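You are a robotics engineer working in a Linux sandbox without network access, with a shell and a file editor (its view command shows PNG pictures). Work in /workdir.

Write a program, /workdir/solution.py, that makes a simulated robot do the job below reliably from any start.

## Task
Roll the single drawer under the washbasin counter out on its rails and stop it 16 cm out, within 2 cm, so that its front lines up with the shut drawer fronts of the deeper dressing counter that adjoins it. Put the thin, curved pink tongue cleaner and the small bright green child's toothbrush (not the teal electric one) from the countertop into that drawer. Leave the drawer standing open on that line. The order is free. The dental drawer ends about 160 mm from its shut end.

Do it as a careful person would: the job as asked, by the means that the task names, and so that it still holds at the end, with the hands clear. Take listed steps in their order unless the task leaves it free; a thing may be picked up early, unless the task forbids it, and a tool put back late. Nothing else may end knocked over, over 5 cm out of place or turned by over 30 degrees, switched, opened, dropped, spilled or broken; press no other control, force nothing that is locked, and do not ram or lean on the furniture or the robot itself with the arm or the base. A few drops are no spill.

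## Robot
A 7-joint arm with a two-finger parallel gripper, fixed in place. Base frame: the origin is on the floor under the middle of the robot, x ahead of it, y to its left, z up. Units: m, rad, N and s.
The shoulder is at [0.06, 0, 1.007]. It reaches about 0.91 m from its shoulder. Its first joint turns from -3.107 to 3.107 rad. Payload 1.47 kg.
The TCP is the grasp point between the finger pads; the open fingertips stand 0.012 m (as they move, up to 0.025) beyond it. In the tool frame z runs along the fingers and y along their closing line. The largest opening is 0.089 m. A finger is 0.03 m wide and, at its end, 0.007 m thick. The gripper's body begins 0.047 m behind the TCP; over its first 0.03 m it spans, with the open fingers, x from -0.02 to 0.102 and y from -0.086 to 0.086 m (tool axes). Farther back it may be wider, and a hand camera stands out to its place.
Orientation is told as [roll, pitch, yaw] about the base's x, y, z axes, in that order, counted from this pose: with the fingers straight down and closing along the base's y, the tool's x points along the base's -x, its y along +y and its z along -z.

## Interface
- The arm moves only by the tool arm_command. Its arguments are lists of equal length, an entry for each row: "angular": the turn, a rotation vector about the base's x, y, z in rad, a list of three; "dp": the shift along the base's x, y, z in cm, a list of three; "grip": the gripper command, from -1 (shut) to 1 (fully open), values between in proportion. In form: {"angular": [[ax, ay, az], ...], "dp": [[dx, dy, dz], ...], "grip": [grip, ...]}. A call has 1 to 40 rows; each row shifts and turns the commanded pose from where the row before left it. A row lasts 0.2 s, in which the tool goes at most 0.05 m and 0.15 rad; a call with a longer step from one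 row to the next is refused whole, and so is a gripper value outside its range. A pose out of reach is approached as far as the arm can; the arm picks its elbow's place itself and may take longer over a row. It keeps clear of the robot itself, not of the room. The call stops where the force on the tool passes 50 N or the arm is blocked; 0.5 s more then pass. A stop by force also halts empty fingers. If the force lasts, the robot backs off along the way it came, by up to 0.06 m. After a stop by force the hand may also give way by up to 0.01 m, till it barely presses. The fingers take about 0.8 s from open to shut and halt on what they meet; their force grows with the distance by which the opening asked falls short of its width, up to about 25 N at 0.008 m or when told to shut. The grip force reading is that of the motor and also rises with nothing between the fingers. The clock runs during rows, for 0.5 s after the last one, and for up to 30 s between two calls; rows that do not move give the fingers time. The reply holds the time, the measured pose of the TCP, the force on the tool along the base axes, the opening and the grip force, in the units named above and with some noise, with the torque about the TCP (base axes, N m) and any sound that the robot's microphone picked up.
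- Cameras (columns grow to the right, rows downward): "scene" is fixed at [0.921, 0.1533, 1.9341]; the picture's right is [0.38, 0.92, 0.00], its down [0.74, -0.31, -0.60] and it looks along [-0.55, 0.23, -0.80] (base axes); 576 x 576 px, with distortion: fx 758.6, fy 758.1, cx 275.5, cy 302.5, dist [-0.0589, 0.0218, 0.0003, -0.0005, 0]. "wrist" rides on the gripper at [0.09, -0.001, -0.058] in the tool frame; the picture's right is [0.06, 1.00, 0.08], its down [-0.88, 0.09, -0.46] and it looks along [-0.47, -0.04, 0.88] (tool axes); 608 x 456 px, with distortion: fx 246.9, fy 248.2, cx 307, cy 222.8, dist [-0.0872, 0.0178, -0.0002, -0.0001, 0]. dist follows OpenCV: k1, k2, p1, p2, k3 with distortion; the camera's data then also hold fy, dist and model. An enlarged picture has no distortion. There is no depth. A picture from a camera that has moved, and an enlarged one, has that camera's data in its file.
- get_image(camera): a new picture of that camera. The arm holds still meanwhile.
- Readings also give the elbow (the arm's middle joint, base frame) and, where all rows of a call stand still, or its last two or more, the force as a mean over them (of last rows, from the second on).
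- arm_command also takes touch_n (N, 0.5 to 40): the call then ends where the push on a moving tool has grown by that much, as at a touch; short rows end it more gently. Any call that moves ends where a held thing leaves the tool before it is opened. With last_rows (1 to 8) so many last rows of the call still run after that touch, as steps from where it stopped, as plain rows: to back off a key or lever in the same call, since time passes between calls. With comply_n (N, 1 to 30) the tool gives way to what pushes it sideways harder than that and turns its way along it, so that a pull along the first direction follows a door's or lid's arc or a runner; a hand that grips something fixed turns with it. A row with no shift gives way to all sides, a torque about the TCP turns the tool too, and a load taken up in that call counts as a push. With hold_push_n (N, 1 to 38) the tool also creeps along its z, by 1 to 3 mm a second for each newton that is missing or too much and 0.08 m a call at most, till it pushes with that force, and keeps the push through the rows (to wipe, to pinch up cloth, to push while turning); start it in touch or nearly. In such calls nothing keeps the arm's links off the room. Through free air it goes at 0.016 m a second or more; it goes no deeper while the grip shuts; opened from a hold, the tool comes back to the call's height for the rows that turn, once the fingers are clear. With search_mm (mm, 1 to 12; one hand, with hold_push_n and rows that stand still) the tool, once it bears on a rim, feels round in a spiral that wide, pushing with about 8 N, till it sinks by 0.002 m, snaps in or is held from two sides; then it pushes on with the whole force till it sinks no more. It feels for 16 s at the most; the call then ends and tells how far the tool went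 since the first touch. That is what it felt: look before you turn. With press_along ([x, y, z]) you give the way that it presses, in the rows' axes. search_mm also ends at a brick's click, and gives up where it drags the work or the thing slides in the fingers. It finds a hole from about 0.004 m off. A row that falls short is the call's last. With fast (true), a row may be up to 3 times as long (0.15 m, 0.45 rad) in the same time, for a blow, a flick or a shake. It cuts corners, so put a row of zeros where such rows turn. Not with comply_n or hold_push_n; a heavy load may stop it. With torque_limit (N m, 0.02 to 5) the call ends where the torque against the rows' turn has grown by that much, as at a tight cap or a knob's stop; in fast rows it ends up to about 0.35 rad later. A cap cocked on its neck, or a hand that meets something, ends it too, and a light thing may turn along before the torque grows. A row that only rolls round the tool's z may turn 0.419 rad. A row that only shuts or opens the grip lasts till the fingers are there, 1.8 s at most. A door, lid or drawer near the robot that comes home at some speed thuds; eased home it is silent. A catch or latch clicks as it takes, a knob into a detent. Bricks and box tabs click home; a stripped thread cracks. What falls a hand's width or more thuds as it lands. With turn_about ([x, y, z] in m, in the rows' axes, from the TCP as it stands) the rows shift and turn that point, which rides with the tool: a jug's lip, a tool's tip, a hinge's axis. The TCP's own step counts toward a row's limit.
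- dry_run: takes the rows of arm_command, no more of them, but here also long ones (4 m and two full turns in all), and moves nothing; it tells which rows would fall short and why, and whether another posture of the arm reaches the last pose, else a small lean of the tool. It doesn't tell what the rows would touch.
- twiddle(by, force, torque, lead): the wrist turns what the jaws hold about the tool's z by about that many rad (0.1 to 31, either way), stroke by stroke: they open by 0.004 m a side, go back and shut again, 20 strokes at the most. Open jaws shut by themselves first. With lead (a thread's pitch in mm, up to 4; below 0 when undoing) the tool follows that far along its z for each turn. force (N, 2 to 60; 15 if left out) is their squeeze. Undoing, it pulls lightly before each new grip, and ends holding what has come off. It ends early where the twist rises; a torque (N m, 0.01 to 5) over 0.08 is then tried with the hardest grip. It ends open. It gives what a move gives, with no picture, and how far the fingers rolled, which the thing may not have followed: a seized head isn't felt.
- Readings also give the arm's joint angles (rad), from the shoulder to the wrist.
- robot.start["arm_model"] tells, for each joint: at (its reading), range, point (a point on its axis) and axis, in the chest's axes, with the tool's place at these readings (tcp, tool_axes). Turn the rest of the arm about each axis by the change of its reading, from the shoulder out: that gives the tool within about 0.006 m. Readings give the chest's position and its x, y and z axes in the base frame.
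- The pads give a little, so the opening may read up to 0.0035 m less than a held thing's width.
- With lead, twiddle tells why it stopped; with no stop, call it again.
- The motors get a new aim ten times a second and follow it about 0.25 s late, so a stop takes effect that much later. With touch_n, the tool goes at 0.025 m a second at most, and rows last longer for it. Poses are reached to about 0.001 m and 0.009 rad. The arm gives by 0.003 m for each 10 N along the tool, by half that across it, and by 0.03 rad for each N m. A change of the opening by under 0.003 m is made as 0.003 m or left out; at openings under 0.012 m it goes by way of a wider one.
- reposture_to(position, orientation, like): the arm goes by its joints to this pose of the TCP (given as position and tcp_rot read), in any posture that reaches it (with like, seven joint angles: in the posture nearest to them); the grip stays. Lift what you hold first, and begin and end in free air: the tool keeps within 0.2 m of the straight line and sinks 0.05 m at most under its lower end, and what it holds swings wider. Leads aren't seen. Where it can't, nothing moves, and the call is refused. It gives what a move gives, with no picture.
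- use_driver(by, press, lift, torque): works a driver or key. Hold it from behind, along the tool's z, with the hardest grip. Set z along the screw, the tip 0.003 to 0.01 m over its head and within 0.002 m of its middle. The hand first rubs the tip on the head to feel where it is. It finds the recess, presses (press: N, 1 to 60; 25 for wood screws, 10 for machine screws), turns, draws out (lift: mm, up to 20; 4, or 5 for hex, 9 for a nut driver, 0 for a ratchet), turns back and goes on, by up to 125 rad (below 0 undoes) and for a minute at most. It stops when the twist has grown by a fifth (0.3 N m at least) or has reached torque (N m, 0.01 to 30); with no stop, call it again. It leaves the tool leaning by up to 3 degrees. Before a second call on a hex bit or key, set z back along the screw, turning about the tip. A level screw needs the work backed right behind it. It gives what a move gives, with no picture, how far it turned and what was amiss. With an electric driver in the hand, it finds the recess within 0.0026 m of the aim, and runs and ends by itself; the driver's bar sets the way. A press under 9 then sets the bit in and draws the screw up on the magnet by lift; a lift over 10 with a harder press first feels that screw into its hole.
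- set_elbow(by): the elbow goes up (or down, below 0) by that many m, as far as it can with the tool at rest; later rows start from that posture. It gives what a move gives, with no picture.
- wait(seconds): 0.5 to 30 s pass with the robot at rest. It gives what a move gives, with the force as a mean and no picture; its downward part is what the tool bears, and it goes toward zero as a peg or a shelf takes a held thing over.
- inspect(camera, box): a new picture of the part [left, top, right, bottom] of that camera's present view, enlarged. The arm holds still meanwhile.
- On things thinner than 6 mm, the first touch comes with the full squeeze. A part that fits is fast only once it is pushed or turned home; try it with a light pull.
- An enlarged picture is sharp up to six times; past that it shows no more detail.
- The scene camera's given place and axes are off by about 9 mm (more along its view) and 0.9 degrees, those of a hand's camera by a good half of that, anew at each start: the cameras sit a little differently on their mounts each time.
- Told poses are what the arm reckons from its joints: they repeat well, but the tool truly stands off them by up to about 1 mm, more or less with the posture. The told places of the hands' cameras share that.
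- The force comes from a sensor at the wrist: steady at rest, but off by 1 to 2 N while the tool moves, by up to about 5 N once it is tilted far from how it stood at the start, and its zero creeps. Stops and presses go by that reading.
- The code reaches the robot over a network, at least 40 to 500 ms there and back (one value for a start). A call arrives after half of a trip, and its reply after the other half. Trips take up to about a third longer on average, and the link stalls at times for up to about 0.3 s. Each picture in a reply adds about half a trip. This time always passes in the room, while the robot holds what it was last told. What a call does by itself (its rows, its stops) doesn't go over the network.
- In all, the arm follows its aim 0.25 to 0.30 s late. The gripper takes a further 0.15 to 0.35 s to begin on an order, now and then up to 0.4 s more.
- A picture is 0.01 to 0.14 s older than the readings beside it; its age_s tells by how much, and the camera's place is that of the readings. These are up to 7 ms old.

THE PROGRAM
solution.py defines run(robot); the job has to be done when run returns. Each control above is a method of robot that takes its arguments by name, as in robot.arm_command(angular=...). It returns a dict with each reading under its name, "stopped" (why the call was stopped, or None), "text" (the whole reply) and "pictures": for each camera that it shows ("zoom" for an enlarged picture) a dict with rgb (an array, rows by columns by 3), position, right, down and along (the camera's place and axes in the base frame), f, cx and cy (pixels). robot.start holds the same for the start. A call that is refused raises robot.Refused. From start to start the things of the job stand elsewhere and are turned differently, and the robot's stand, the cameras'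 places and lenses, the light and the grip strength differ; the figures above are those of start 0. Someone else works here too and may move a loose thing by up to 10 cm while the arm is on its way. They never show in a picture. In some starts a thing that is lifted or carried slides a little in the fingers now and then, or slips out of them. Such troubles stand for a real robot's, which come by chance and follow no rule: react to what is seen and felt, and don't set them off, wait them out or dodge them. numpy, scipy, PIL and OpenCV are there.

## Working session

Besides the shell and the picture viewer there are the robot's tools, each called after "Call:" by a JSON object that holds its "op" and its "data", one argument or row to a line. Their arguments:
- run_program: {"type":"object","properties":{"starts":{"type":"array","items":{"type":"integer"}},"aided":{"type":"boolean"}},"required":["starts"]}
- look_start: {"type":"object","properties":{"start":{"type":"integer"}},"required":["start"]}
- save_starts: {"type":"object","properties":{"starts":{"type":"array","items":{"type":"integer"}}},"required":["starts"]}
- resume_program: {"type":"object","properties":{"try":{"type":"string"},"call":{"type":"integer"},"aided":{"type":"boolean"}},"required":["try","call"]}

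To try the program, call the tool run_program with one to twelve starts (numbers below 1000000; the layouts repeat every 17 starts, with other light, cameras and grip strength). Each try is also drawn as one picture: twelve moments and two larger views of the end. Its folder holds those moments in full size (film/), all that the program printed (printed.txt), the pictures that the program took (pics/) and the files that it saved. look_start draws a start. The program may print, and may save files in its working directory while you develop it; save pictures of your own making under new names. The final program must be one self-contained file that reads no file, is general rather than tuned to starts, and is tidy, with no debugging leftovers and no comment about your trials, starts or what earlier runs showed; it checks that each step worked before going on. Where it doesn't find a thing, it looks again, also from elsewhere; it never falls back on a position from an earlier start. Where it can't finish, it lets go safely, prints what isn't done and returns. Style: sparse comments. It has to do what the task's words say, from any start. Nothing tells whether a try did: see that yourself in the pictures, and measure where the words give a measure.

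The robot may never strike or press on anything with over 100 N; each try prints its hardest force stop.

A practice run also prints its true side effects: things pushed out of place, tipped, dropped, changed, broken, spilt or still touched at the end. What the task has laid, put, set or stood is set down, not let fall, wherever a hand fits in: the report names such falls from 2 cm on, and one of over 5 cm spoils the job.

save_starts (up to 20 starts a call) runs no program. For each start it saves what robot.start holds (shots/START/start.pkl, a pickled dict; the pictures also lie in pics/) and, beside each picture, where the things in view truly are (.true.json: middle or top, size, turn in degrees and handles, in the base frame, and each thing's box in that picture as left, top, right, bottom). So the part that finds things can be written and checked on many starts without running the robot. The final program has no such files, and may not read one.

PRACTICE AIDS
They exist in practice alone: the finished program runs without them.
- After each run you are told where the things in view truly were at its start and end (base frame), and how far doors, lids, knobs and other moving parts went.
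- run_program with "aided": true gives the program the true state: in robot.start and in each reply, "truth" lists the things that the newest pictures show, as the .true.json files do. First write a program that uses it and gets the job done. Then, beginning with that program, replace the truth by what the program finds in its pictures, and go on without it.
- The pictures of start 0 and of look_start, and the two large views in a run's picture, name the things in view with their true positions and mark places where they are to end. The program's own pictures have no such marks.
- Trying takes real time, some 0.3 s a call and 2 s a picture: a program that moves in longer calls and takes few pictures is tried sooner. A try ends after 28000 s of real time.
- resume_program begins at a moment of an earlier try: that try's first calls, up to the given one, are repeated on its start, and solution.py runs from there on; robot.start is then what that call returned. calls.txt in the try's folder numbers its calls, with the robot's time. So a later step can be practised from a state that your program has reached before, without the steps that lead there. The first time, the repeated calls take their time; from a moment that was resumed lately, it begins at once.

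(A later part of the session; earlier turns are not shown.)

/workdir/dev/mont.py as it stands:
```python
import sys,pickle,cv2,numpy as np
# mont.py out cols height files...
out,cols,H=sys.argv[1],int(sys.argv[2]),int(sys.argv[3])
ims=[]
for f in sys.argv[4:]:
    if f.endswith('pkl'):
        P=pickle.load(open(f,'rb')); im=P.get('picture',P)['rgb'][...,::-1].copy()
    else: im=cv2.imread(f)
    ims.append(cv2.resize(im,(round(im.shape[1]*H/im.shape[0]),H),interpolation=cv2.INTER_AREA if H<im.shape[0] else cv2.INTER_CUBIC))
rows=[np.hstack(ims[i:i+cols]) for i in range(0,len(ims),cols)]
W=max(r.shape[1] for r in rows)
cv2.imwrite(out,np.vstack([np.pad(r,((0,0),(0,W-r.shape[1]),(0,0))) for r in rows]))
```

Call:
{"op": "run_program", "data": {
  "starts": [204,205,206,207,208,209,210,211,212]
}}

```text
start 204: the program ran to its end; ended at 194 s after 107 calls; force stops 0; side effects: none; picture: runs/024_start204/film.png
truly, at the start (base frame, m): dental drawer middle [0.383, 0.651, 0.659], slid to 0.0 (shut 0.0, open 0.374); tongue cleaner middle [0.199, 0.633, 0.804], turned -148.0 degrees; child toothbrush middle [0.3, 0.644, 0.881], turned 64.0 degrees; toothbrush head middle [0.24, 0.772, 0.983], turned -1.0 degrees; teal toothbrush button middle [0.24, 0.758, 0.914], slid to -0.0 (shut 0.0, open 0.002); electric toothbrush middle [0.24, 0.772, 0.871], turned -1.0 degrees; green hand soap pump middle [0.092, 0.907, 0.988], slid to -0.0 (shut 0.0, open 0.013); basin cold tap middle [-0.088, 0.86, 0.846], turned to 0.0 degrees (shut 0.0, open 120.0); rinsing cup middle [0.32, 0.733, 0.844], turned -43.0 degrees; drain lift rod middle [-0.171, 0.871, 0.874], slid to -0.0 (shut 0.0, open 0.022)
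truly, at the end (base frame, m): dental drawer middle [0.38, 0.492, 0.659], slid to 0.1592 (shut 0.0, open 0.374); tongue cleaner middle [0.471, 0.459, 0.635], turned 127.0 degrees; child toothbrush middle [0.3, 0.433, 0.65], turned 178.0 degrees; sponge middle [0.497, 0.567, 0.814]; rinsing cup middle [0.32, 0.733, 0.844], turned -43.0 degrees; toothpaste tube middle [0.403, 0.443, 0.645], turned 1.0 degrees; toothbrush middle [0.357, 0.444, 0.638], turned 1.0 degrees; toothbrush middle [0.323, 0.444, 0.638], turned -3.0 degrees; toothbrush middle [0.291, 0.445, 0.638], turned -3.0 degrees; toothbrush middle [0.257, 0.445, 0.638], turned -3.0 degrees; whitening paste tube middle [0.459, 0.441, 0.645], turned -3.0 degrees; teal toothbrush button middle [0.24, 0.758, 0.914], slid to -0.0 (shut 0.0, open 0.002); toothbrush middle [0.223, 0.444, 0.638], turned -3.0 degrees; toothbrush head middle [0.24, 0.772, 0.983], turned -1.0 degrees; electric toothbrush middle [0.24, 0.772, 0.871], turned -1.0 degrees; denture cream tube middle [0.523, 0.419, 0.643], turned 0.0 degrees
truly, parts that move: dental drawer slides from 0 (shut) to 374 (open) mm: 0 at the start, 0 to 177.4 on the way, 159.2 at the end; teal toothbrush button slides from 0 (shut) to 2 (open) mm: -0 at the start, -0 to -0 on the way, -0 at the end; green hand soap pump slides from 0 (shut) to 13 (open) mm: -0 at the start, -0 to -0 on the way, -0 at the end; basin cold tap turns from 0 (shut) to 120 (open) degrees: 0 at the start, 0 to 0 on the way, 0 at the end; drain lift rod slides from 0 (shut) to 22 (open) mm: -0 at the start, -0 to -0 on the way, -0 at the end; outlet test button slides from 0 (shut) to 2 (open) mm: -0 at the start, -0 to -0 on the way, -0 at the end; outlet reset button slides from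 0 (shut) to 2 (open) mm: -0 at the start, -0 to -0 on the way, -0 at the end; facial steamer switch turns from -11 (shut) to 11 (open) degrees: -11 at the start, -11 to -11 on the way, -11 at the end
Done: both things lie in the drawer, which stands 16.0 cm out.

start 205: the program ran to its end; ended at 258 s after 127 calls; force stops 0; side effects: none; picture: runs/024_start205/film.png
truly, at the start (base frame, m): dental drawer middle [0.596, 0.361, 0.658], slid to 0.0 (shut 0.0, open 0.374); tongue cleaner middle [0.452, 0.476, 0.803], turned 168.0 degrees; child toothbrush middle [0.72, 0.409, 0.88], turned -53.0 degrees; toothbrush head middle [0.578, 0.547, 0.981], turned -45.0 degrees; teal toothbrush button middle [0.568, 0.538, 0.913], slid to -0.0 (shut 0.0, open 0.002); rinsing cup middle [0.617, 0.394, 0.842], turned -77.0 degrees; sponge middle [0.619, 0.222, 0.813]; electric toothbrush middle [0.578, 0.547, 0.87], turned -45.0 degrees
truly, at the end (base frame, m): dental drawer middle [0.481, 0.248, 0.658], slid to 0.1607 (shut 0.0, open 0.374); tongue cleaner middle [0.511, 0.135, 0.645], turned -123.0 degrees; child toothbrush middle [0.381, 0.255, 0.646], turned -136.0 degrees; sponge middle [0.619, 0.222, 0.813]; toothpaste tube middle [0.463, 0.197, 0.642], turned -44.0 degrees; whitening paste tube middle [0.504, 0.153, 0.641], turned -45.0 degrees; denture cream tube middle [0.533, 0.097, 0.642], turned -45.0 degrees; toothbrush middle [0.431, 0.229, 0.637], turned -43.0 degrees; rinsing cup middle [0.617, 0.394, 0.842], turned -77.0 degrees; toothbrush middle [0.405, 0.255, 0.637], turned -48.0 degrees; toothbrush middle [0.385, 0.277, 0.637], turned -47.0 degrees; toothbrush middle [0.361, 0.301, 0.637], turned -48.0 degrees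; measuring jug middle [0.791, 0.098, 0.857], turned 145.0 degrees; toothbrush middle [0.337, 0.326, 0.637], turned -47.0 degrees; toothbrush head middle [0.578, 0.547, 0.981], turned -45.0 degrees
truly, parts that move: dental drawer slides from 0 (shut) to 374 (open) mm: 0 at the start, 0 to 173.4 on the way, 160.7 at the end; teal toothbrush button slides from 0 (shut) to 2 (open) mm: -0 at the start, -0 to -0 on the way, -0 at the end; green hand soap pump slides from 0 (shut) to 13 (open) mm: -0 at the start, -0 to -0 on the way, -0 at the end; outlet test button slides from 0 (shut) to 2 (open) mm: -0 at the start, -0 to -0 on the way, -0 at the end; outlet reset button slides from 0 (shut) to 2 (open) mm: -0 at the start, -0 to -0 on the way, -0 at the end; narrow cupboard door turns from 0 (shut) to 105 (open) degrees: 0 at the start, 0 to 0 on the way, 0 at the end; cotton drawer slides from 0 (shut) to 425 (open) mm: 0 at the start, 0 to 0 on the way, 0 at the end; right basin cupboard door turns from 0 (shut) to 105 (open) degrees: 0 at the start, 0 to 0 on the way, 0 at the end
Done: both things lie in the drawer, which stands 16.1 cm out.

start 206: the program ran to its end; ended at 181 s after 98 calls; force stops 0; side effects: none; picture: runs/024_start206/film.png
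truly, at the start (base frame, m): dental drawer middle [0.729, 0.112, 0.652], slid to 0.0 (shut 0.0, open 0.374); tongue cleaner middle [0.594, 0.238, 0.797], turned 163.0 degrees; child toothbrush middle [0.822, 0.041, 0.874], turned 174.0 degrees; toothbrush head middle [0.726, 0.299, 0.975], turned -50.0 degrees; teal toothbrush button middle [0.715, 0.29, 0.907], slid to -0.0 (shut 0.0, open 0.002); basin cold tap middle [0.577, 0.604, 0.838], turned to 0.0 degrees (shut 0.0, open 120.0)
truly, at the end (base frame, m): dental drawer middle [0.606, 0.009, 0.652], slid to 0.1597 (shut 0.0, open 0.374); tongue cleaner middle [0.6, -0.064, 0.636], turned -136.0 degrees; dental drawer inside top [0.653, 0.048, 0.622], turned -50.0 degrees; child toothbrush middle [0.511, 0.03, 0.643], turned -49.0 degrees; sponge middle [0.74, -0.029, 0.807]; toothpaste tube middle [0.58, -0.043, 0.637], turned -48.0 degrees; toothbrush middle [0.555, -0.005, 0.631], turned -48.0 degrees; toothbrush middle [0.533, 0.021, 0.631], turned -52.0 degrees; whitening paste tube middle [0.626, -0.084, 0.637], turned -49.0 degrees; toothbrush middle [0.512, 0.045, 0.631], turned -52.0 degrees; toothbrush middle [0.491, 0.071, 0.631], turned -52.0 degrees; denture cream tube middle [0.646, -0.146, 0.636], turned -49.0 degrees; toothbrush middle [0.465, 0.095, 0.631], turned -52.0 degrees; dental floss box middle [0.662, 0.051, 0.639], turned -46.0 degrees; dental floss box middle [0.614, 0.108, 0.639], turned -47.0 degrees; dental floss box middle [0.709, -0.004, 0.639], turned -54.0 degrees
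truly, parts that move: dental drawer slides from 0 (shut) to 374 (open) mm: 0 at the start, 0 to 177.4 on the way, 159.7 at the end; teal toothbrush button slides from 0 (shut) to 2 (open) mm: -0 at the start, -0 to -0 on the way, -0 at the end; basin cold tap turns from 0 (shut) to 120 (open) degrees: 0 at the start, 0 to 0 on the way, 0 at the end; green hand soap pump slides from 0 (shut) to 13 (open) mm: -0 at the start, -0 to -0 on the way, -0 at the end; outlet test button slides from 0 (shut) to 2 (open) mm: -0 at the start, -0 to -0 on the way, -0 at the end; outlet reset button slides from 0 (shut) to 2 (open) mm: -0 at the start, -0 to -0 on the way, -0 at the end; narrow cupboard door turns from 0 (shut) to 105 (open) degrees: 0 at the start, 0 to 0 on the way, 0 at the end; facial steamer switch turns from -11 (shut) to 11 (open) degrees: -11 at the start, -11 to -11 on the way, -11 at the end
Done: both things lie in the drawer, which stands 16.0 cm out.

start 207: the program ran to its end; ended at 211 s after 109 calls; force stops 0; side effects: none; picture: runs/024_start207/film.png
truly, at the start (base frame, m): dental drawer middle [0.37, 0.638, 0.653], slid to 0.0 (shut 0.0, open 0.374); tongue cleaner middle [0.195, 0.62, 0.797], turned -110.0 degrees; child toothbrush middle [0.491, 0.713, 0.875], turned -140.0 degrees; sponge middle [0.479, 0.548, 0.808]
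truly, at the end (base frame, m): dental drawer middle [0.358, 0.476, 0.653], slid to 0.1623 (shut 0.0, open 0.374); tongue cleaner middle [0.438, 0.425, 0.628], turned 135.0 degrees; child toothbrush middle [0.275, 0.423, 0.644], turned -8.0 degrees; sponge middle [0.479, 0.548, 0.808]; rinsing cup middle [0.318, 0.673, 0.842], turned 17.0 degrees; toothbrush middle [0.298, 0.432, 0.632], turned -7.0 degrees; toothbrush middle [0.332, 0.429, 0.632], turned -2.0 degrees; toothpaste tube middle [0.378, 0.426, 0.637], turned -2.0 degrees; toothbrush middle [0.266, 0.434, 0.632], turned -6.0 degrees; toothbrush middle [0.232, 0.437, 0.632], turned -7.0 degrees; whitening paste tube middle [0.428, 0.4, 0.637], turned -9.0 degrees; toothbrush middle [0.199, 0.44, 0.632], turned -6.0 degrees; toothbrush head middle [0.234, 0.767, 0.976], turned -4.0 degrees; denture cream tube middle [0.496, 0.396, 0.637], turned -4.0 degrees; electric toothbrush middle [0.234, 0.767, 0.865], turned -4.0 degrees; measuring jug middle [0.69, 0.569, 0.852], turned -174.0 degrees
truly, parts that move: dental drawer slides from 0 (shut) to 374 (open) mm: 0 at the start, 0 to 176.7 on the way, 162.3 at the end; green hand soap pump slides from 0 (shut) to 13 (open) mm: -0 at the start, -0 to -0 on the way, -0 at the end; outlet test button slides from 0 (shut) to 2 (open) mm: -0 at the start, -0 to -0 on the way, -0 at the end; outlet reset button slides from 0 (shut) to 2 (open) mm: -0 at the start, -0 to -0 on the way, -0 at the end; teal toothbrush button slides from 0 (shut) to 2 (open) mm: -0 at the start, -0 to -0 on the way, -0 at the end; narrow cupboard door turns from 0 (shut) to 105 (open) degrees: 0 at the start, 0 to 0 on the way, 0 at the end; facial steamer switch turns from -11 (shut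) to 11 (open) degrees: -11 at the start, -11 to -11 on the way, -11 at the end; fourth floss lid turns from 0 (shut) to 120 (open) degrees: -0 at the start, -0 to -0 on the way, -0 at the end
Done: both things lie in the drawer, which stands 16.3 cm out.

start 208: the program ran to its end; ended at 250 s after 115 calls; force stops 0; side effects: none; picture: runs/024_start208/film.png
truly, at the start (base frame, m): dental drawer middle [0.325, 0.71, 0.665], slid to 0.0 (shut 0.0, open 0.374); tongue cleaner middle [0.143, 0.682, 0.81], turned -145.0 degrees; child toothbrush middle [0.281, 0.621, 0.887], turned -78.0 degrees
truly, at the end (base frame, m): dental drawer middle [0.331, 0.549, 0.665], slid to 0.1611 (shut 0.0, open 0.374); tongue cleaner middle [0.423, 0.53, 0.64], turned 131.0 degrees; child toothbrush middle [0.257, 0.483, 0.654], turned -89.0 degrees; sponge middle [0.443, 0.633, 0.82]; toothpaste tube middle [0.356, 0.502, 0.65], turned 4.0 degrees; toothbrush middle [0.311, 0.5, 0.644], turned 4.0 degrees; toothbrush middle [0.276, 0.498, 0.644], turned 0.0 degrees; toothbrush middle [0.244, 0.498, 0.644], turned 0.0 degrees; toothbrush middle [0.21, 0.496, 0.644], turned 0.0 degrees; whitening paste tube middle [0.415, 0.501, 0.65], turned 2.0 degrees; toothbrush middle [0.176, 0.495, 0.644], turned 1.0 degrees; denture cream tube middle [0.477, 0.485, 0.649], turned 3.0 degrees; rinsing cup middle [0.281, 0.801, 0.85], turned -30.0 degrees; toothbrush head middle [0.176, 0.823, 0.989], turned 2.0 degrees; electric toothbrush middle [0.176, 0.823, 0.877], turned 2.0 degrees; measuring jug middle [0.651, 0.677, 0.864], turned -168.0 degrees
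truly, parts that move: dental drawer slides from 0 (shut) to 374 (open) mm: 0 at the start, 0 to 176.2 on the way, 161.1 at the end; teal toothbrush button slides from 0 (shut) to 2 (open) mm: -0 at the start, -0 to -0 on the way, -0 at the end; green hand soap pump slides from 0 (shut) to 13 (open) mm: -0 at the start, -0 to -0 on the way, -0 at the end; narrow cupboard door turns from 0 (shut) to 105 (open) degrees: 0 at the start, 0 to 0 on the way, 0 at the end; facial steamer switch turns from -11 (shut) to 11 (open) degrees: -11 at the start, -11 to -11 on the way, -11 at the end; right basin cupboard door turns from 0 (shut) to 105 (open) degrees: 0 at the start, 0 to 0 on the way, 0 at the end; fourth floss lid turns from 0 (shut) to 120 (open) degrees: -0 at the start, -0 to -0 on the way, -0 at the end; fifth floss lid turns from 0 (shut) to 120 (open) degrees: -0 at the start, -0 to -0 on the way, -0 at the end
Done: both things lie in the drawer, which stands 16.2 cm out.

start 209: the program ran to its end; ended at 259 s after 139 calls; force stops 0; side effects: none; picture: runs/024_start209/film.png
truly, at the start (base frame, m): dental drawer middle [0.032, -0.654, 0.665], slid to 0.0 (shut 0.0, open 0.374); tongue cleaner middle [0.214, -0.623, 0.811], turned 36.0 degrees; child toothbrush middle [0.072, -0.801, 0.887], turned -86.0 degrees; measuring jug middle [-0.294, -0.626, 0.865], turned 13.0 degrees; sponge middle [-0.087, -0.579, 0.821]; facial steamer switch middle [-0.32, -0.751, 0.835], turned to -11.0 degrees (shut -11.0, open 11.0); tablet dish middle [-0.485, -0.63, 0.813], turned -177.0 degrees; facial steamer nozzle middle [-0.325, -0.818, 0.978], turned -177.0 degrees; mouthwash cap middle [-0.094, -0.829, 0.982], turned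 -177.0 degrees; facial steamer middle [-0.325, -0.824, 0.867], turned -177.0 degrees; mouthwash bottle middle [-0.094, -0.829, 0.897], turned -177.0 degrees
truly, at the end (base frame, m): dental drawer middle [0.023, -0.492, 0.665], slid to 0.1625 (shut 0.0, open 0.374); tongue cleaner middle [-0.073, -0.443, 0.644], turned -29.0 degrees; child toothbrush middle [0.097, -0.41, 0.656], turned 6.0 degrees; sponge middle [-0.087, -0.579, 0.821]; toothpaste tube middle [-0.002, -0.445, 0.65], turned -175.0 degrees; whitening paste tube middle [-0.062, -0.445, 0.65], turned -177.0 degrees; toothbrush middle [0.043, -0.442, 0.644], turned -175.0 degrees; denture cream tube middle [-0.124, -0.43, 0.65], turned -176.0 degrees; toothbrush middle [0.077, -0.44, 0.644], turned -179.0 degrees; toothbrush middle [0.109, -0.439, 0.644], turned -179.0 degrees; rinsing cup middle [0.099, -0.709, 0.852], turned 160.0 degrees; toothbrush middle [0.143, -0.437, 0.644], turned -179.0 degrees; toothbrush middle [0.177, -0.435, 0.644], turned -179.0 degrees; measuring jug middle [-0.294, -0.626, 0.865], turned 13.0 degrees; toothbrush head middle [0.183, -0.765, 0.989], turned -177.0 degrees; electric toothbrush middle [0.183, -0.765, 0.877], turned -177.0 degrees
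truly, parts that move: dental drawer slides from 0 (shut) to 374 (open) mm: 0 at the start, 0 to 174.6 on the way, 162.5 at the end; facial steamer switch turns from -11 (shut) to 11 (open) degrees: -11 at the start, -11 to -11 on the way, -11 at the end; teal toothbrush button slides from 0 (shut) to 2 (open) mm: -0 at the start, -0 to -0 on the way, -0 at the end; green hand soap pump slides from 0 (shut) to 13 (open) mm: -0 at the start, -0 to -0 on the way, -0 at the end; outlet test button slides from 0 (shut) to 2 (open) mm: -0 at the start, -0 to -0 on the way, -0 at the end; outlet reset button slides from 0 (shut) to 2 (open) mm: -0 at the start, -0 to -0 on the way, -0 at the end; narrow cupboard door turns from 0 (shut) to 105 (open) degrees: 0 at the start, 0 to 0 on the way, 0 at the end; cotton drawer slides from 0 (shut) to 425 (open) mm: 0 at the start, 0 to 0 on the way, 0 at the end
Setback: the move ended early (stopped in row 6: the held thing left the tool; the commanded pose is now the measured one).
Done: both things lie in the drawer, which stands 16.3 cm out.

start 210: the program ran to its end; ended at 223 s after 118 calls; force stops 0; side effects: none; picture: runs/024_start210/film.png
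truly, at the start (base frame, m): dental drawer middle [0.768, 0.192, 0.669], slid to 0.0 (shut 0.0, open 0.374); tongue cleaner middle [0.636, 0.321, 0.814], turned 162.0 degrees; child toothbrush middle [0.616, 0.13, 0.891], turned -64.0 degrees; sponge middle [0.777, 0.052, 0.824]
truly, at the end (base frame, m): dental drawer middle [0.644, 0.091, 0.669], slid to 0.1597 (shut 0.0, open 0.374); tongue cleaner middle [0.663, -0.01, 0.647], turned 90.0 degrees; dental drawer inside top [0.691, 0.13, 0.639], turned -51.0 degrees; child toothbrush middle [0.537, 0.107, 0.66], turned 133.0 degrees; sponge middle [0.777, 0.052, 0.824]; toothpaste tube middle [0.621, 0.043, 0.654], turned -49.0 degrees; whitening paste tube middle [0.657, -0.004, 0.653], turned -51.0 degrees; toothbrush middle [0.592, 0.078, 0.647], turned -49.0 degrees; denture cream tube middle [0.679, -0.065, 0.653], turned -50.0 degrees; toothbrush middle [0.571, 0.104, 0.647], turned -53.0 degrees; toothbrush middle [0.551, 0.129, 0.647], turned -53.0 degrees; toothbrush middle [0.529, 0.156, 0.647], turned -53.0 degrees; dental floss box middle [0.7, 0.133, 0.656], turned -47.0 degrees; dental floss box middle [0.746, 0.076, 0.656], turned -55.0 degrees; toothbrush middle [0.508, 0.182, 0.647], turned -53.0 degrees; dental floss box middle [0.653, 0.19, 0.656], turned -48.0 degrees
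truly, parts that move: dental drawer slides from 0 (shut) to 374 (open) mm: 0 at the start, 0 to 173.1 on the way, 159.7 at the end; teal toothbrush button slides from 0 (shut) to 2 (open) mm: -0 at the start, -0 to -0 on the way, -0 at the end; green hand soap pump slides from 0 (shut) to 13 (open) mm: -0 at the start, -0 to -0 on the way, -0 at the end; outlet test button slides from 0 (shut) to 2 (open) mm: -0 at the start, -0 to -0 on the way, -0 at the end; outlet reset button slides from 0 (shut) to 2 (open) mm: -0 at the start, -0 to -0 on the way, -0 at the end; facial steamer switch turns from -11 (shut) to 11 (open) degrees: -11 at the start, -11 to -11 on the way, -11 at the end; narrow cupboard door turns from 0 (shut) to 105 (open) degrees: 0 at the start, 0 to 0 on the way, 0 at the end; fourth floss lid turns from 0 (shut) to 120 (open) degrees: -0 at the start, -0 to -0 on the way, -0 at the end
Done: both things lie in the drawer, which stands 16.0 cm out.

start 211: the program ran to its end; ended at 218 s after 111 calls; force stops 0; side effects: none; picture: runs/024_start211/film.png
truly, at the start (base frame, m): dental drawer middle [0.454, 0.598, 0.659], slid to 0.0 (shut 0.0, open 0.374); tongue cleaner middle [0.27, 0.597, 0.805], turned -153.0 degrees; child toothbrush middle [0.49, 0.692, 0.882], turned 134.0 degrees
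truly, at the end (base frame, m): dental drawer middle [0.436, 0.437, 0.659], slid to 0.1618 (shut 0.0, open 0.374); tongue cleaner middle [0.522, 0.369, 0.651], turned -99.0 degrees; child toothbrush middle [0.348, 0.377, 0.648], turned 86.0 degrees; sponge middle [0.56, 0.504, 0.815]; rinsing cup middle [0.375, 0.615, 0.844], turned 43.0 degrees; toothbrush middle [0.375, 0.395, 0.638], turned -9.0 degrees; toothbrush middle [0.409, 0.391, 0.638], turned -4.0 degrees; toothpaste tube middle [0.455, 0.386, 0.645], turned -5.0 degrees; toothbrush middle [0.343, 0.398, 0.638], turned -8.0 degrees; toothbrush middle [0.309, 0.402, 0.638], turned -9.0 degrees; toothbrush middle [0.276, 0.406, 0.638], turned -8.0 degrees; whitening paste tube middle [0.514, 0.383, 0.645], turned -6.0 degrees; denture cream tube middle [0.572, 0.352, 0.644], turned -6.0 degrees; toothbrush head middle [0.323, 0.731, 0.983], turned -6.0 degrees; electric toothbrush middle [0.323, 0.731, 0.872], turned -6.0 degrees
truly, parts that move: dental drawer slides from 0 (shut) to 374 (open) mm: 0 at the start, 0 to 171.9 on the way, 161.8 at the end; teal toothbrush button slides from 0 (shut) to 2 (open) mm: -0 at the start, -0 to -0 on the way, -0 at the end; green hand soap pump slides from 0 (shut) to 13 (open) mm: -0 at the start, -0 to -0 on the way, -0 at the end; outlet test button slides from 0 (shut) to 2 (open) mm: -0 at the start, -0 to -0 on the way, -0 at the end; outlet reset button slides from 0 (shut) to 2 (open) mm: -0 at the start, -0 to -0 on the way, -0 at the end; narrow cupboard door turns from 0 (shut) to 105 (open) degrees: 0 at the start, 0 to 0 on the way, 0 at the end; right basin cupboard door turns from 0 (shut) to 105 (open) degrees: 0 at the start, 0 to 0 on the way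, 0 at the end; fourth floss lid turns from 0 (shut) to 120 (open) degrees: -0 at the start, -0 to -0 on the way, -0 at the end
Done: both things lie in the drawer, which stands 16.2 cm out.

start 212: the program ran to its end; ended at 219 s after 110 calls; force stops 0; side effects: none; picture: runs/024_start212/film.png
truly, at the start (base frame, m): dental drawer middle [0.417, 0.684, 0.665], slid to 0.0 (shut 0.0, open 0.374); tongue cleaner middle [0.233, 0.667, 0.811], turned -149.0 degrees; child toothbrush middle [0.417, 0.596, 0.888], turned -19.0 degrees
truly, at the end (base frame, m): dental drawer middle [0.413, 0.524, 0.665], slid to 0.1595 (shut 0.0, open 0.374); tongue cleaner middle [0.505, 0.472, 0.642], turned 141.0 degrees; child toothbrush middle [0.332, 0.459, 0.654], turned -90.0 degrees; sponge middle [0.53, 0.599, 0.821]; rinsing cup middle [0.332, 0.726, 0.854], turned 56.0 degrees; toothbrush middle [0.355, 0.476, 0.644], turned -4.0 degrees; toothbrush middle [0.39, 0.476, 0.644], turned 1.0 degrees; toothpaste tube middle [0.435, 0.475, 0.649], turned 0.0 degrees; toothbrush middle [0.323, 0.478, 0.644], turned -3.0 degrees; toothbrush middle [0.289, 0.479, 0.644], turned -4.0 degrees; toothbrush middle [0.253, 0.48, 0.644], turned -3.0 degrees; whitening paste tube middle [0.494, 0.472, 0.649], turned -2.0 degrees; denture cream tube middle [0.555, 0.45, 0.65], turned -1.0 degrees; teal toothbrush button middle [0.274, 0.792, 0.921], slid to -0.0 (shut 0.0, open 0.002); toothbrush head middle [0.275, 0.806, 0.989], turned -1.0 degrees; electric toothbrush middle [0.275, 0.806, 0.878], turned -1.0 degrees
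truly, parts that move: dental drawer slides from 0 (shut) to 374 (open) mm: 0 at the start, 0 to 175.3 on the way, 159.5 at the end; teal toothbrush button slides from 0 (shut) to 2 (open) mm: -0 at the start, -0 to -0 on the way, -0 at the end; green hand soap pump slides from 0 (shut) to 13 (open) mm: -0 at the start, -0 to -0 on the way, -0 at the end; facial steamer switch turns from -11 (shut) to 11 (open) degrees: -11 at the start, -11 to -11 on the way, -11 at the end; narrow cupboard door turns from 0 (shut) to 105 (open) degrees: 0 at the start, 0 to 0 on the way, 0 at the end; right basin cupboard door turns from 0 (shut) to 105 (open) degrees: 0 at the start, 0 to 0 on the way, 0 at the end; fourth floss lid turns from 0 (shut) to 120 (open) degrees: -0 at the start, -0 to -0 on the way, -0 at the end; fifth floss lid turns from 0 (shut) to 120 (open) degrees: -0 at the start, -0 to -0 on the way, -0 at the end
Done: both things lie in the drawer, which stands 16.1 cm out.
```

```bash
cd /workdir && ls runs/024_start204 runs/024_start204/pics | head -40 | tr '\n' ' '; python dev/mont.py my/a.png 3 330 $(for s in 204 205 206 207 208 209 210 211 212; do ls runs/024_start$s/pics/*wrist.png | tail -1; done)
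```

```text
runs/024_start204: calls.txt film film.png pics printed.txt solution.py  runs/024_start204/pics: 000_scene.json 000_scene.png 000_wrist.json 000_wrist.png 006_wrist.json 006_wrist.png 013_wrist.json 013_wrist.png 018_wrist.json 018_wrist.png 023_wrist.json 023_wrist.png 028_wrist.json 028_wrist.png 049_wrist.json 049_wrist.png 054_wrist.json 054_wrist.png 058_wrist.json 058_wrist.png 061_wrist.json 061_wrist.png 066_wrist.json 066_wrist.png 079_wrist.json 079_wrist.png 085_wrist.json 085_wrist.png 089_wrist.json 089_wrist.png 092_wrist.json 
```

View /workdir/my/a.png

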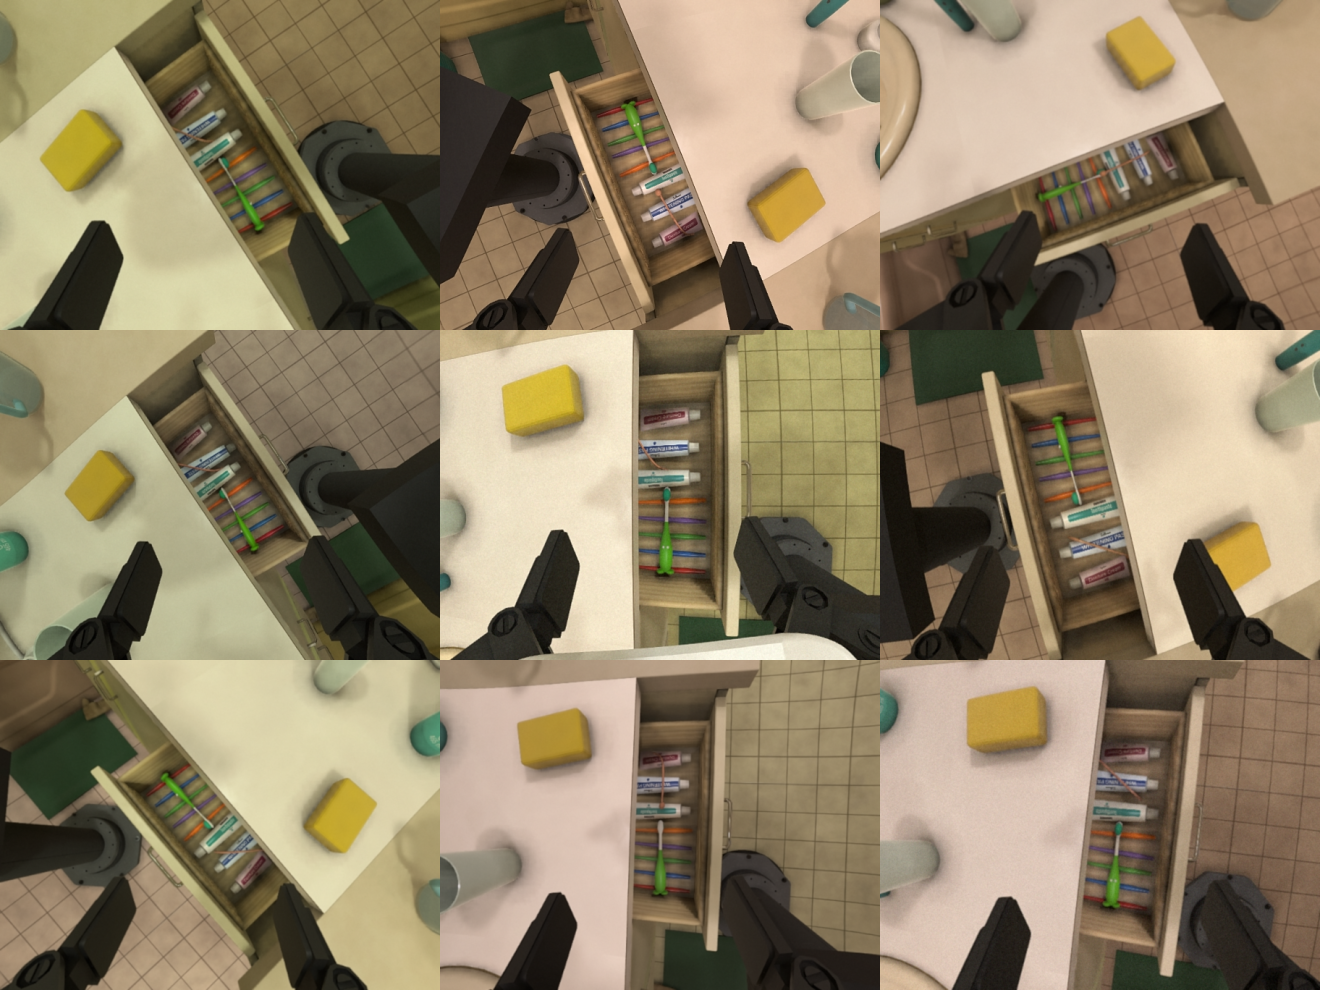

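Call:
{"op": "run_program", "data": {
  "starts": [213,214,215,216,217,218,219,220]
}}

```text
start 213: the program ran to its end; ended at 204 s after 119 calls; force stops 0; side effects: child toothbrush was let fall 2 cm into its place; picture: runs/025_start213/film.png
truly, at the start (base frame, m): dental drawer middle [0.364, 0.691, 0.67], slid to 0.0 (shut 0.0, open 0.374); tongue cleaner middle [0.181, 0.672, 0.815], turned -148.0 degrees; child toothbrush middle [0.403, 0.521, 0.892], turned 27.0 degrees
truly, at the end (base frame, m): dental drawer middle [0.362, 0.531, 0.67], slid to 0.1601 (shut 0.0, open 0.374); tongue cleaner middle [0.456, 0.486, 0.657], turned -89.0 degrees; child toothbrush middle [0.277, 0.462, 0.662], turned 178.0 degrees; sponge middle [0.478, 0.609, 0.825]; toothbrush middle [0.306, 0.483, 0.649], turned -3.0 degrees; toothbrush middle [0.34, 0.483, 0.649], turned 2.0 degrees; toothpaste tube middle [0.386, 0.483, 0.654], turned 1.0 degrees; toothbrush middle [0.273, 0.484, 0.649], turned -2.0 degrees; toothbrush middle [0.239, 0.484, 0.649], turned -3.0 degrees; whitening paste tube middle [0.445, 0.479, 0.655], turned 0.0 degrees; toothbrush middle [0.205, 0.485, 0.649], turned -2.0 degrees; rinsing cup middle [0.31, 0.79, 0.854], turned 48.0 degrees; denture cream tube middle [0.505, 0.46, 0.654], turned 0.0 degrees; toothbrush head middle [0.22, 0.811, 0.994], turned -1.0 degrees; electric toothbrush middle [0.22, 0.811, 0.882], turned -1.0 degrees; measuring jug middle [0.688, 0.643, 0.869], turned -171.0 degrees
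truly, parts that move: dental drawer slides from 0 (shut) to 374 (open) mm: 0 at the start, 0 to 175.1 on the way, 160.1 at the end; teal toothbrush button slides from 0 (shut) to 2 (open) mm: -0 at the start, -0 to -0 on the way, -0 at the end; green hand soap pump slides from 0 (shut) to 13 (open) mm: -0 at the start, -0 to -0 on the way, -0 at the end; outlet test button slides from 0 (shut) to 2 (open) mm: -0 at the start, -0 to -0 on the way, -0 at the end; outlet reset button slides from 0 (shut) to 2 (open) mm: -0 at the start, -0 to -0 on the way, -0 at the end; facial steamer switch turns from -11 (shut) to 11 (open) degrees: -11 at the start, -11 to -11 on the way, -11 at the end; narrow cupboard door turns from 0 (shut) to 105 (open) degrees: 0 at the start, 0 to 0 on the way, 0 at the end; fourth floss lid turns from 0 (shut) to 120 (open) degrees: -0 at the start, -0 to -0 on the way, -0 at the end
Done: both things lie in the drawer, which stands 16.1 cm out.

start 214: the program ran to its end; ended at 186 s after 107 calls; force stops 0; side effects: none; picture: runs/025_start214/film.png
truly, at the start (base frame, m): dental drawer middle [0.391, 0.688, 0.668], slid to 0.0 (shut 0.0, open 0.374); tongue cleaner middle [0.207, 0.668, 0.813], turned -148.0 degrees; child toothbrush middle [0.506, 0.526, 0.89], turned 180.0 degrees; toothbrush head middle [0.247, 0.808, 0.991], turned -1.0 degrees; teal toothbrush button middle [0.247, 0.794, 0.923], slid to -0.0 (shut 0.0, open 0.002); basin cold tap middle [-0.081, 0.893, 0.854], turned to 0.0 degrees (shut 0.0, open 120.0); drain lift rod middle [-0.165, 0.904, 0.883], slid to -0.0 (shut 0.0, open 0.022); electric toothbrush middle [0.247, 0.808, 0.88], turned -1.0 degrees; green hand soap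 pump middle [0.098, 0.941, 0.997], slid to -0.0 (shut 0.0, open 0.013); pop-up stopper middle [-0.148, 0.783, 0.698], slid to 0.0 (shut 0.0, open 0.008)
truly, at the end (base frame, m): dental drawer middle [0.389, 0.527, 0.668], slid to 0.1609 (shut 0.0, open 0.374); tongue cleaner middle [0.482, 0.495, 0.642], turned 126.0 degrees; dental drawer inside top [0.39, 0.587, 0.638], turned -1.0 degrees; child toothbrush middle [0.316, 0.466, 0.663], turned -2.0 degrees; sponge middle [0.505, 0.605, 0.823]; toothpaste tube middle [0.412, 0.478, 0.653], turned 1.0 degrees; toothbrush middle [0.367, 0.479, 0.647], turned 2.0 degrees; toothbrush middle [0.333, 0.479, 0.647], turned -3.0 degrees; toothbrush middle [0.3, 0.479, 0.647], turned -2.0 degrees; toothbrush middle [0.266, 0.48, 0.647], turned -3.0 degrees; whitening paste tube middle [0.47, 0.476, 0.652], turned -1.0 degrees; toothbrush middle [0.233, 0.48, 0.647], turned -2.0 degrees; dental floss box middle [0.319, 0.597, 0.657], turned 2.0 degrees; dental floss box middle [0.393, 0.596, 0.657], turned 3.0 degrees; denture cream tube middle [0.532, 0.456, 0.652], turned 0.0 degrees; dental floss box middle [0.247, 0.598, 0.657], turned -4.0 degrees
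truly, parts that move: dental drawer slides from 0 (shut) to 374 (open) mm: 0 at the start, 0 to 175.9 on the way, 160.9 at the end; teal toothbrush button slides from 0 (shut) to 2 (open) mm: -0 at the start, -0 to -0 on the way, -0 at the end; basin cold tap turns from 0 (shut) to 120 (open) degrees: 0 at the start, 0 to 0 on the way, 0 at the end; drain lift rod slides from 0 (shut) to 22 (open) mm: -0 at the start, -0 to -0 on the way, -0 at the end; green hand soap pump slides from 0 (shut) to 13 (open) mm: -0 at the start, -0 to -0 on the way, -0 at the end; pop-up stopper slides from 0 (shut) to 8 (open) mm: 0 at the start, 0 to 0 on the way, 0 at the end; outlet test button slides from 0 (shut) to 2 (open) mm: -0 at the start, -0 to -0 on the way, -0 at the end; outlet reset button slides from 0 (shut) to 2 (open) mm: -0 at the start, -0 to -0 on the way, -0 at the end
Done: both things lie in the drawer, which stands 16.2 cm out.

start 215: the program ran to its end; ended at 203 s after 101 calls; force stops 0; side effects: none; picture: runs/025_start215/film.png
truly, at the start (base frame, m): dental drawer middle [0.703, 0.284, 0.652], slid to 0.0 (shut 0.0, open 0.374); tongue cleaner middle [0.572, 0.413, 0.797], turned 161.0 degrees; child toothbrush middle [0.799, 0.151, 0.874], turned -114.0 degrees; sponge middle [0.711, 0.143, 0.807]
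truly, at the end (base frame, m): dental drawer middle [0.577, 0.184, 0.652], slid to 0.1605 (shut 0.0, open 0.374); tongue cleaner middle [0.612, 0.096, 0.626], turned 78.0 degrees; child toothbrush middle [0.471, 0.204, 0.639], turned -142.0 degrees; sponge middle [0.711, 0.143, 0.807]; rinsing cup middle [0.689, 0.387, 0.839], turned -2.0 degrees; toothbrush middle [0.503, 0.197, 0.631], turned -54.0 degrees; toothbrush middle [0.525, 0.171, 0.631], turned -49.0 degrees; toothbrush middle [0.484, 0.222, 0.631], turned -53.0 degrees; toothpaste tube middle [0.554, 0.135, 0.636], turned -50.0 degrees; toothbrush middle [0.463, 0.249, 0.631], turned -54.0 degrees; teal toothbrush button middle [0.694, 0.462, 0.907], slid to -0.0 (shut 0.0, open 0.002); toothbrush middle [0.438, 0.274, 0.631], turned -53.0 degrees; whitening paste tube middle [0.589, 0.087, 0.637], turned -51.0 degrees; toothbrush head middle [0.705, 0.471, 0.975], turned -51.0 degrees; electric toothbrush middle [0.705, 0.471, 0.864], turned -51.0 degrees; denture cream tube middle [0.612, 0.028, 0.636], turned -51.0 degrees
truly, parts that move: dental drawer slides from 0 (shut) to 374 (open) mm: 0 at the start, 0 to 175.2 on the way, 160.5 at the end; teal toothbrush button slides from 0 (shut) to 2 (open) mm: -0 at the start, -0 to -0 on the way, -0 at the end; green hand soap pump slides from 0 (shut) to 13 (open) mm: -0 at the start, -0 to -0 on the way, -0 at the end; narrow cupboard door turns from 0 (shut) to 105 (open) degrees: 0 at the start, 0 to 0 on the way, 0 at the end; facial steamer switch turns from -11 (shut) to 11 (open) degrees: -11 at the start, -11 to -11 on the way, -11 at the end; right basin cupboard door turns from 0 (shut) to 105 (open) degrees: 0 at the start, 0 to 0 on the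 way, 0 at the end; cotton drawer slides from 0 (shut) to 425 (open) mm: 0 at the start, 0 to 0 on the way, 0 at the end; hair care drawer slides from 0 (shut) to 425 (open) mm: 0 at the start, 0 to 0 on the way, 0 at the end
Done: both things lie in the drawer, which stands 16.1 cm out.

start 216: the program ran to its end; ended at 250 s after 108 calls; force stops 0; side effects: none; picture: runs/025_start216/film.png
truly, at the start (base frame, m): dental drawer middle [0.485, 0.578, 0.656], slid to 0.0 (shut 0.0, open 0.374); tongue cleaner middle [0.3, 0.575, 0.802], turned -153.0 degrees; child toothbrush middle [0.397, 0.724, 0.878], turned -169.0 degrees
truly, at the end (base frame, m): dental drawer middle [0.469, 0.418, 0.656], slid to 0.1607 (shut 0.0, open 0.374); tongue cleaner middle [0.556, 0.365, 0.634], turned 127.0 degrees; child toothbrush middle [0.376, 0.355, 0.645], turned 85.0 degrees; sponge middle [0.591, 0.485, 0.812]; rinsing cup middle [0.448, 0.604, 0.846], turned -42.0 degrees; toothpaste tube middle [0.487, 0.367, 0.642], turned -4.0 degrees; toothbrush middle [0.442, 0.372, 0.635], turned -4.0 degrees; toothbrush middle [0.408, 0.376, 0.635], turned -8.0 degrees; toothbrush middle [0.376, 0.379, 0.635], turned -7.0 degrees; toothbrush middle [0.342, 0.382, 0.635], turned -8.0 degrees; whitening paste tube middle [0.545, 0.361, 0.641], turned -6.0 degrees; toothbrush middle [0.308, 0.384, 0.635], turned -7.0 degrees; denture cream tube middle [0.605, 0.334, 0.641], turned -5.0 degrees; toothbrush head middle [0.306, 0.741, 0.98], turned 11.0 degrees; measuring jug middle [0.803, 0.5, 0.855], turned -176.0 degrees; electric toothbrush middle [0.306, 0.741, 0.868], turned 11.0 degrees
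truly, parts that move: dental drawer slides from 0 (shut) to 374 (open) mm: 0 at the start, 0 to 175.2 on the way, 160.7 at the end; green hand soap pump slides from 0 (shut) to 13 (open) mm: -0 at the start, -0 to -0 on the way, -0 at the end; outlet test button slides from 0 (shut) to 2 (open) mm: -0 at the start, -0 to -0 on the way, -0 at the end; outlet reset button slides from 0 (shut) to 2 (open) mm: -0 at the start, -0 to -0 on the way, -0 at the end; teal toothbrush button slides from 0 (shut) to 2 (open) mm: -0 at the start, -0 to -0 on the way, -0 at the end; facial steamer switch turns from -11 (shut) to 11 (open) degrees: -11 at the start, -11 to -11 on the way, -11 at the end; narrow cupboard door turns from 0 (shut) to 105 (open) degrees: 0 at the start, 0 to 0 on the way, 0 at the end; right basin cupboard door turns from 0 (shut) to 105 (open) degrees: 0 at the start, 0 to 0 on the way, 0 at the end
Done: both things lie in the drawer, which stands 16.1 cm out.

start 217: the program ran to its end; ended at 254 s after 125 calls; force stops 0; side effects: child toothbrush was let fall 2 cm into its place; picture: runs/025_start217/film.png
truly, at the start (base frame, m): dental drawer middle [0.555, 0.514, 0.662], slid to 0.0 (shut 0.0, open 0.374); tongue cleaner middle [0.403, 0.619, 0.807], turned 172.0 degrees; child toothbrush middle [0.655, 0.342, 0.884], turned 37.0 degrees
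truly, at the end (base frame, m): dental drawer middle [0.45, 0.394, 0.662], slid to 0.1599 (shut 0.0, open 0.374); tongue cleaner middle [0.486, 0.284, 0.651], turned -128.0 degrees; child toothbrush middle [0.334, 0.399, 0.654], turned 133.0 degrees; sponge middle [0.588, 0.377, 0.817]; rinsing cup middle [0.528, 0.563, 0.845], turned -100.0 degrees; toothbrush middle [0.375, 0.394, 0.641], turned -43.0 degrees; toothbrush middle [0.401, 0.372, 0.641], turned -39.0 degrees; toothpaste tube middle [0.436, 0.341, 0.646], turned -39.0 degrees; toothbrush middle [0.351, 0.415, 0.641], turned -43.0 degrees; toothbrush middle [0.326, 0.438, 0.641], turned -43.0 degrees; whitening paste tube middle [0.479, 0.301, 0.646], turned -40.0 degrees; toothbrush middle [0.3, 0.46, 0.641], turned -43.0 degrees; denture cream tube middle [0.512, 0.247, 0.646], turned -40.0 degrees; toothbrush head middle [0.523, 0.699, 0.986], turned -41.0 degrees; electric toothbrush middle [0.523, 0.699, 0.874], turned -41.0 degrees; measuring jug middle [0.77, 0.267, 0.861], turned 149.0 degrees
truly, parts that move: dental drawer slides from 0 (shut) to 374 (open) mm: 0 at the start, 0 to 173.3 on the way, 159.9 at the end; green hand soap pump slides from 0 (shut) to 13 (open) mm: -0 at the start, -0 to -0 on the way, -0 at the end; outlet test button slides from 0 (shut) to 2 (open) mm: -0 at the start, -0 to -0 on the way, -0 at the end; outlet reset button slides from 0 (shut) to 2 (open) mm: -0 at the start, -0 to -0 on the way, -0 at the end; teal toothbrush button slides from 0 (shut) to 2 (open) mm: -0 at the start, -0 to -0 on the way, -0 at the end; facial steamer switch turns from -11 (shut) to 11 (open) degrees: -11 at the start, -11 to -11 on the way, -11 at the end; narrow cupboard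 door turns from 0 (shut) to 105 (open) degrees: 0 at the start, 0 to 0 on the way, 0 at the end; fourth floss lid turns from 0 (shut) to 120 (open) degrees: -0 at the start, -0 to -0 on the way, -0 at the end
Done: both things lie in the drawer, which stands 16.1 cm out.

start 218: the program ran to its end; ended at 250 s after 110 calls; force stops 0; side effects: none; picture: runs/025_start218/film.png
truly, at the start (base frame, m): dental drawer middle [0.42, 0.597, 0.66], slid to 0.0 (shut 0.0, open 0.374); tongue cleaner middle [0.237, 0.582, 0.805], turned -149.0 degrees; child toothbrush middle [0.468, 0.617, 0.882], turned 16.0 degrees; toothbrush head middle [0.279, 0.72, 0.983], turned -2.0 degrees; electric toothbrush middle [0.279, 0.72, 0.872], turned -2.0 degrees; green hand soap pump middle [0.133, 0.858, 0.989], slid to -0.0 (shut 0.0, open 0.013); basin cold tap middle [-0.047, 0.814, 0.846], turned to 0.0 degrees (shut 0.0, open 120.0); rinsing cup middle [0.356, 0.608, 0.848], turned 40.0 degrees; drain lift rod middle [-0.131, 0.825, 0.875], slid to -0.0 (shut 0.0, open 0.022); hand soap pump bottle middle [0.136, 0.87, 0.882], turned -12.0 degrees; pop-up stopper middle [-0.117, 0.705, 0.69], slid to 0.0 (shut 0.0, open 0.008); basin hot tap middle [-0.221, 0.819, 0.846], turned to 0.0 degrees (shut 0.0, open 120.0)
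truly, at the end (base frame, m): dental drawer middle [0.415, 0.437, 0.66], slid to 0.1606 (shut 0.0, open 0.374); tongue cleaner middle [0.51, 0.403, 0.634], turned 124.0 degrees; dental drawer inside top [0.417, 0.497, 0.63], turned -2.0 degrees; child toothbrush middle [0.333, 0.375, 0.647], turned -93.0 degrees; sponge middle [0.533, 0.512, 0.815]; rinsing cup middle [0.356, 0.608, 0.848], turned 40.0 degrees; toothpaste tube middle [0.437, 0.388, 0.645], turned 0.0 degrees; toothbrush middle [0.392, 0.389, 0.639], turned 0.0 degrees; toothbrush middle [0.358, 0.39, 0.639], turned -4.0 degrees; fourth floss lid middle [0.347, 0.509, 0.669], turned to -0.0 degrees (shut 0.0, open 120.0); fifth floss lid middle [0.421, 0.506, 0.669], turned to -0.0 degrees (shut 0.0, open 120.0); toothbrush middle [0.325, 0.391, 0.639], turned -4.0 degrees; toothbrush middle [0.291, 0.392, 0.639], turned -4.0 degrees; whitening paste tube middle [0.496, 0.382, 0.644], turned -2.0 degrees; third floss lid middle [0.275, 0.511, 0.669], turned to -0.0 degrees (shut 0.0, open 120.0); sixth floss lid middle [0.494, 0.504, 0.669], turned to -0.0 degrees (shut 0.0, open 120.0)
truly, parts that move: dental drawer slides from 0 (shut) to 374 (open) mm: 0 at the start, 0 to 176.1 on the way, 160.6 at the end; green hand soap pump slides from 0 (shut) to 13 (open) mm: -0 at the start, -0 to -0 on the way, -0 at the end; basin cold tap turns from 0 (shut) to 120 (open) degrees: 0 at the start, 0 to 0 on the way, 0 at the end; drain lift rod slides from 0 (shut) to 22 (open) mm: -0 at the start, -0 to -0 on the way, -0 at the end; pop-up stopper slides from 0 (shut) to 8 (open) mm: 0 at the start, 0 to 0 on the way, 0 at the end; basin hot tap turns from 0 (shut) to 120 (open) degrees: 0 at the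 start, 0 to 0 on the way, 0 at the end; outlet test button slides from 0 (shut) to 2 (open) mm: -0 at the start, -0 to -0 on the way, -0 at the end; outlet reset button slides from 0 (shut) to 2 (open) mm: -0 at the start, -0 to -0 on the way, -0 at the end
Done: both things lie in the drawer, which stands 16.1 cm out.

start 219: the program ran to its end; ended at 244 s after 129 calls; force stops 0; side effects: none; picture: runs/025_start219/film.png
truly, at the start (base frame, m): dental drawer middle [0.459, 0.647, 0.654], slid to 0.0 (shut 0.0, open 0.374); tongue cleaner middle [0.275, 0.645, 0.799], turned -153.0 degrees; child toothbrush middle [0.457, 0.618, 0.876], turned -172.0 degrees
truly, at the end (base frame, m): dental drawer middle [0.443, 0.486, 0.654], slid to 0.1611 (shut 0.0, open 0.374); tongue cleaner middle [0.527, 0.462, 0.636], turned 73.0 degrees; child toothbrush middle [0.352, 0.423, 0.645], turned -7.0 degrees; sponge middle [0.565, 0.554, 0.809]; toothbrush middle [0.382, 0.444, 0.633], turned -8.0 degrees; toothbrush middle [0.416, 0.44, 0.633], turned -4.0 degrees; toothbrush middle [0.35, 0.447, 0.633], turned -8.0 degrees; toothpaste tube middle [0.461, 0.436, 0.639], turned -4.0 degrees; toothbrush middle [0.316, 0.451, 0.633], turned -8.0 degrees; toothbrush middle [0.283, 0.455, 0.633], turned -8.0 degrees; rinsing cup middle [0.392, 0.715, 0.844], turned 47.0 degrees; whitening paste tube middle [0.52, 0.427, 0.638], turned -5.0 degrees; denture cream tube middle [0.578, 0.402, 0.638], turned -5.0 degrees; toothbrush head middle [0.328, 0.78, 0.978], turned -6.0 degrees; electric toothbrush middle [0.328, 0.78, 0.866], turned -6.0 degrees
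truly, parts that move: dental drawer slides from 0 (shut) to 374 (open) mm: 0 at the start, 0 to 176.5 on the way, 161.1 at the end; green hand soap pump slides from 0 (shut) to 13 (open) mm: -0 at the start, -0 to -0 on the way, -0 at the end; teal toothbrush button slides from 0 (shut) to 2 (open) mm: -0 at the start, -0 to -0 on the way, -0 at the end; outlet test button slides from 0 (shut) to 2 (open) mm: -0 at the start, -0 to -0 on the way, -0 at the end; outlet reset button slides from 0 (shut) to 2 (open) mm: -0 at the start, -0 to -0 on the way, -0 at the end; narrow cupboard door turns from 0 (shut) to 105 (open) degrees: 0 at the start, 0 to 0 on the way, 0 at the end; facial steamer switch turns from -11 (shut) to 11 (open) degrees: -11 at the start, -11 to -11 on the way, -11 at the end; fourth floss lid turns from 0 (shut) to 120 (open) degrees: -0 at the start, -0 to -0 on the way, -0 at the end
Setback: the move ended early (stopped in row 9: the held thing left the tool; the commanded pose is now the measured one).
Done: both things lie in the drawer, which stands 16.2 cm out.

start 220: the program ran to its end; ended at 318 s after 169 calls; force stops 0; side effects: none; picture: runs/025_start220/film.png
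truly, at the start (base frame, m): dental drawer middle [0.359, 0.623, 0.651], slid to 0.0 (shut 0.0, open 0.374); tongue cleaner middle [0.225, 0.749, 0.797], turned 163.0 degrees; child toothbrush middle [0.493, 0.625, 0.874], turned -140.0 degrees
truly, at the end (base frame, m): dental drawer middle [0.236, 0.518, 0.651], slid to 0.1616 (shut 0.0, open 0.374); tongue cleaner middle [0.264, 0.413, 0.638], turned -130.0 degrees; child toothbrush middle [0.132, 0.53, 0.642], turned -50.0 degrees; sponge middle [0.371, 0.482, 0.807]; toothpaste tube middle [0.214, 0.47, 0.637], turned -48.0 degrees; toothbrush middle [0.185, 0.504, 0.63], turned -47.0 degrees; toothbrush middle [0.162, 0.53, 0.63], turned -52.0 degrees; toothbrush middle [0.142, 0.554, 0.63], turned -51.0 degrees; whitening paste tube middle [0.255, 0.426, 0.636], turned -49.0 degrees; toothbrush middle [0.12, 0.58, 0.63], turned -52.0 degrees; rinsing cup middle [0.399, 0.655, 0.841], turned -54.0 degrees; toothbrush middle [0.098, 0.606, 0.63], turned -51.0 degrees; denture cream tube middle [0.276, 0.364, 0.636], turned -49.0 degrees; toothbrush head middle [0.356, 0.81, 0.975], turned -50.0 degrees; electric toothbrush middle [0.356, 0.81, 0.864], turned -50.0 degrees; measuring jug middle [0.534, 0.346, 0.851], turned 140.0 degrees
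truly, parts that move: dental drawer slides from 0 (shut) to 374 (open) mm: 0 at the start, 0 to 175.4 on the way, 161.6 at the end; teal toothbrush button slides from 0 (shut) to 2 (open) mm: -0 at the start, -0 to -0 on the way, -0 at the end; green hand soap pump slides from 0 (shut) to 13 (open) mm: -0 at the start, -0 to -0 on the way, -0 at the end; outlet test button slides from 0 (shut) to 2 (open) mm: -0 at the start, -0 to -0 on the way, -0 at the end; outlet reset button slides from 0 (shut) to 2 (open) mm: -0 at the start, -0 to -0 on the way, -0 at the end; narrow cupboard door turns from 0 (shut) to 105 (open) degrees: 0 at the start, 0 to 0 on the way, 0 at the end; facial steamer switch turns from -11 (shut) to 11 (open) degrees: -11 at the start, -11 to -11 on the way, -11 at the end; fourth floss lid turns from 0 (shut) to 120 (open) degrees: -0 at the start, -0 to -0 on the way, -0 at the end
Done: both things lie in the drawer, which stands 16.2 cm out.
```

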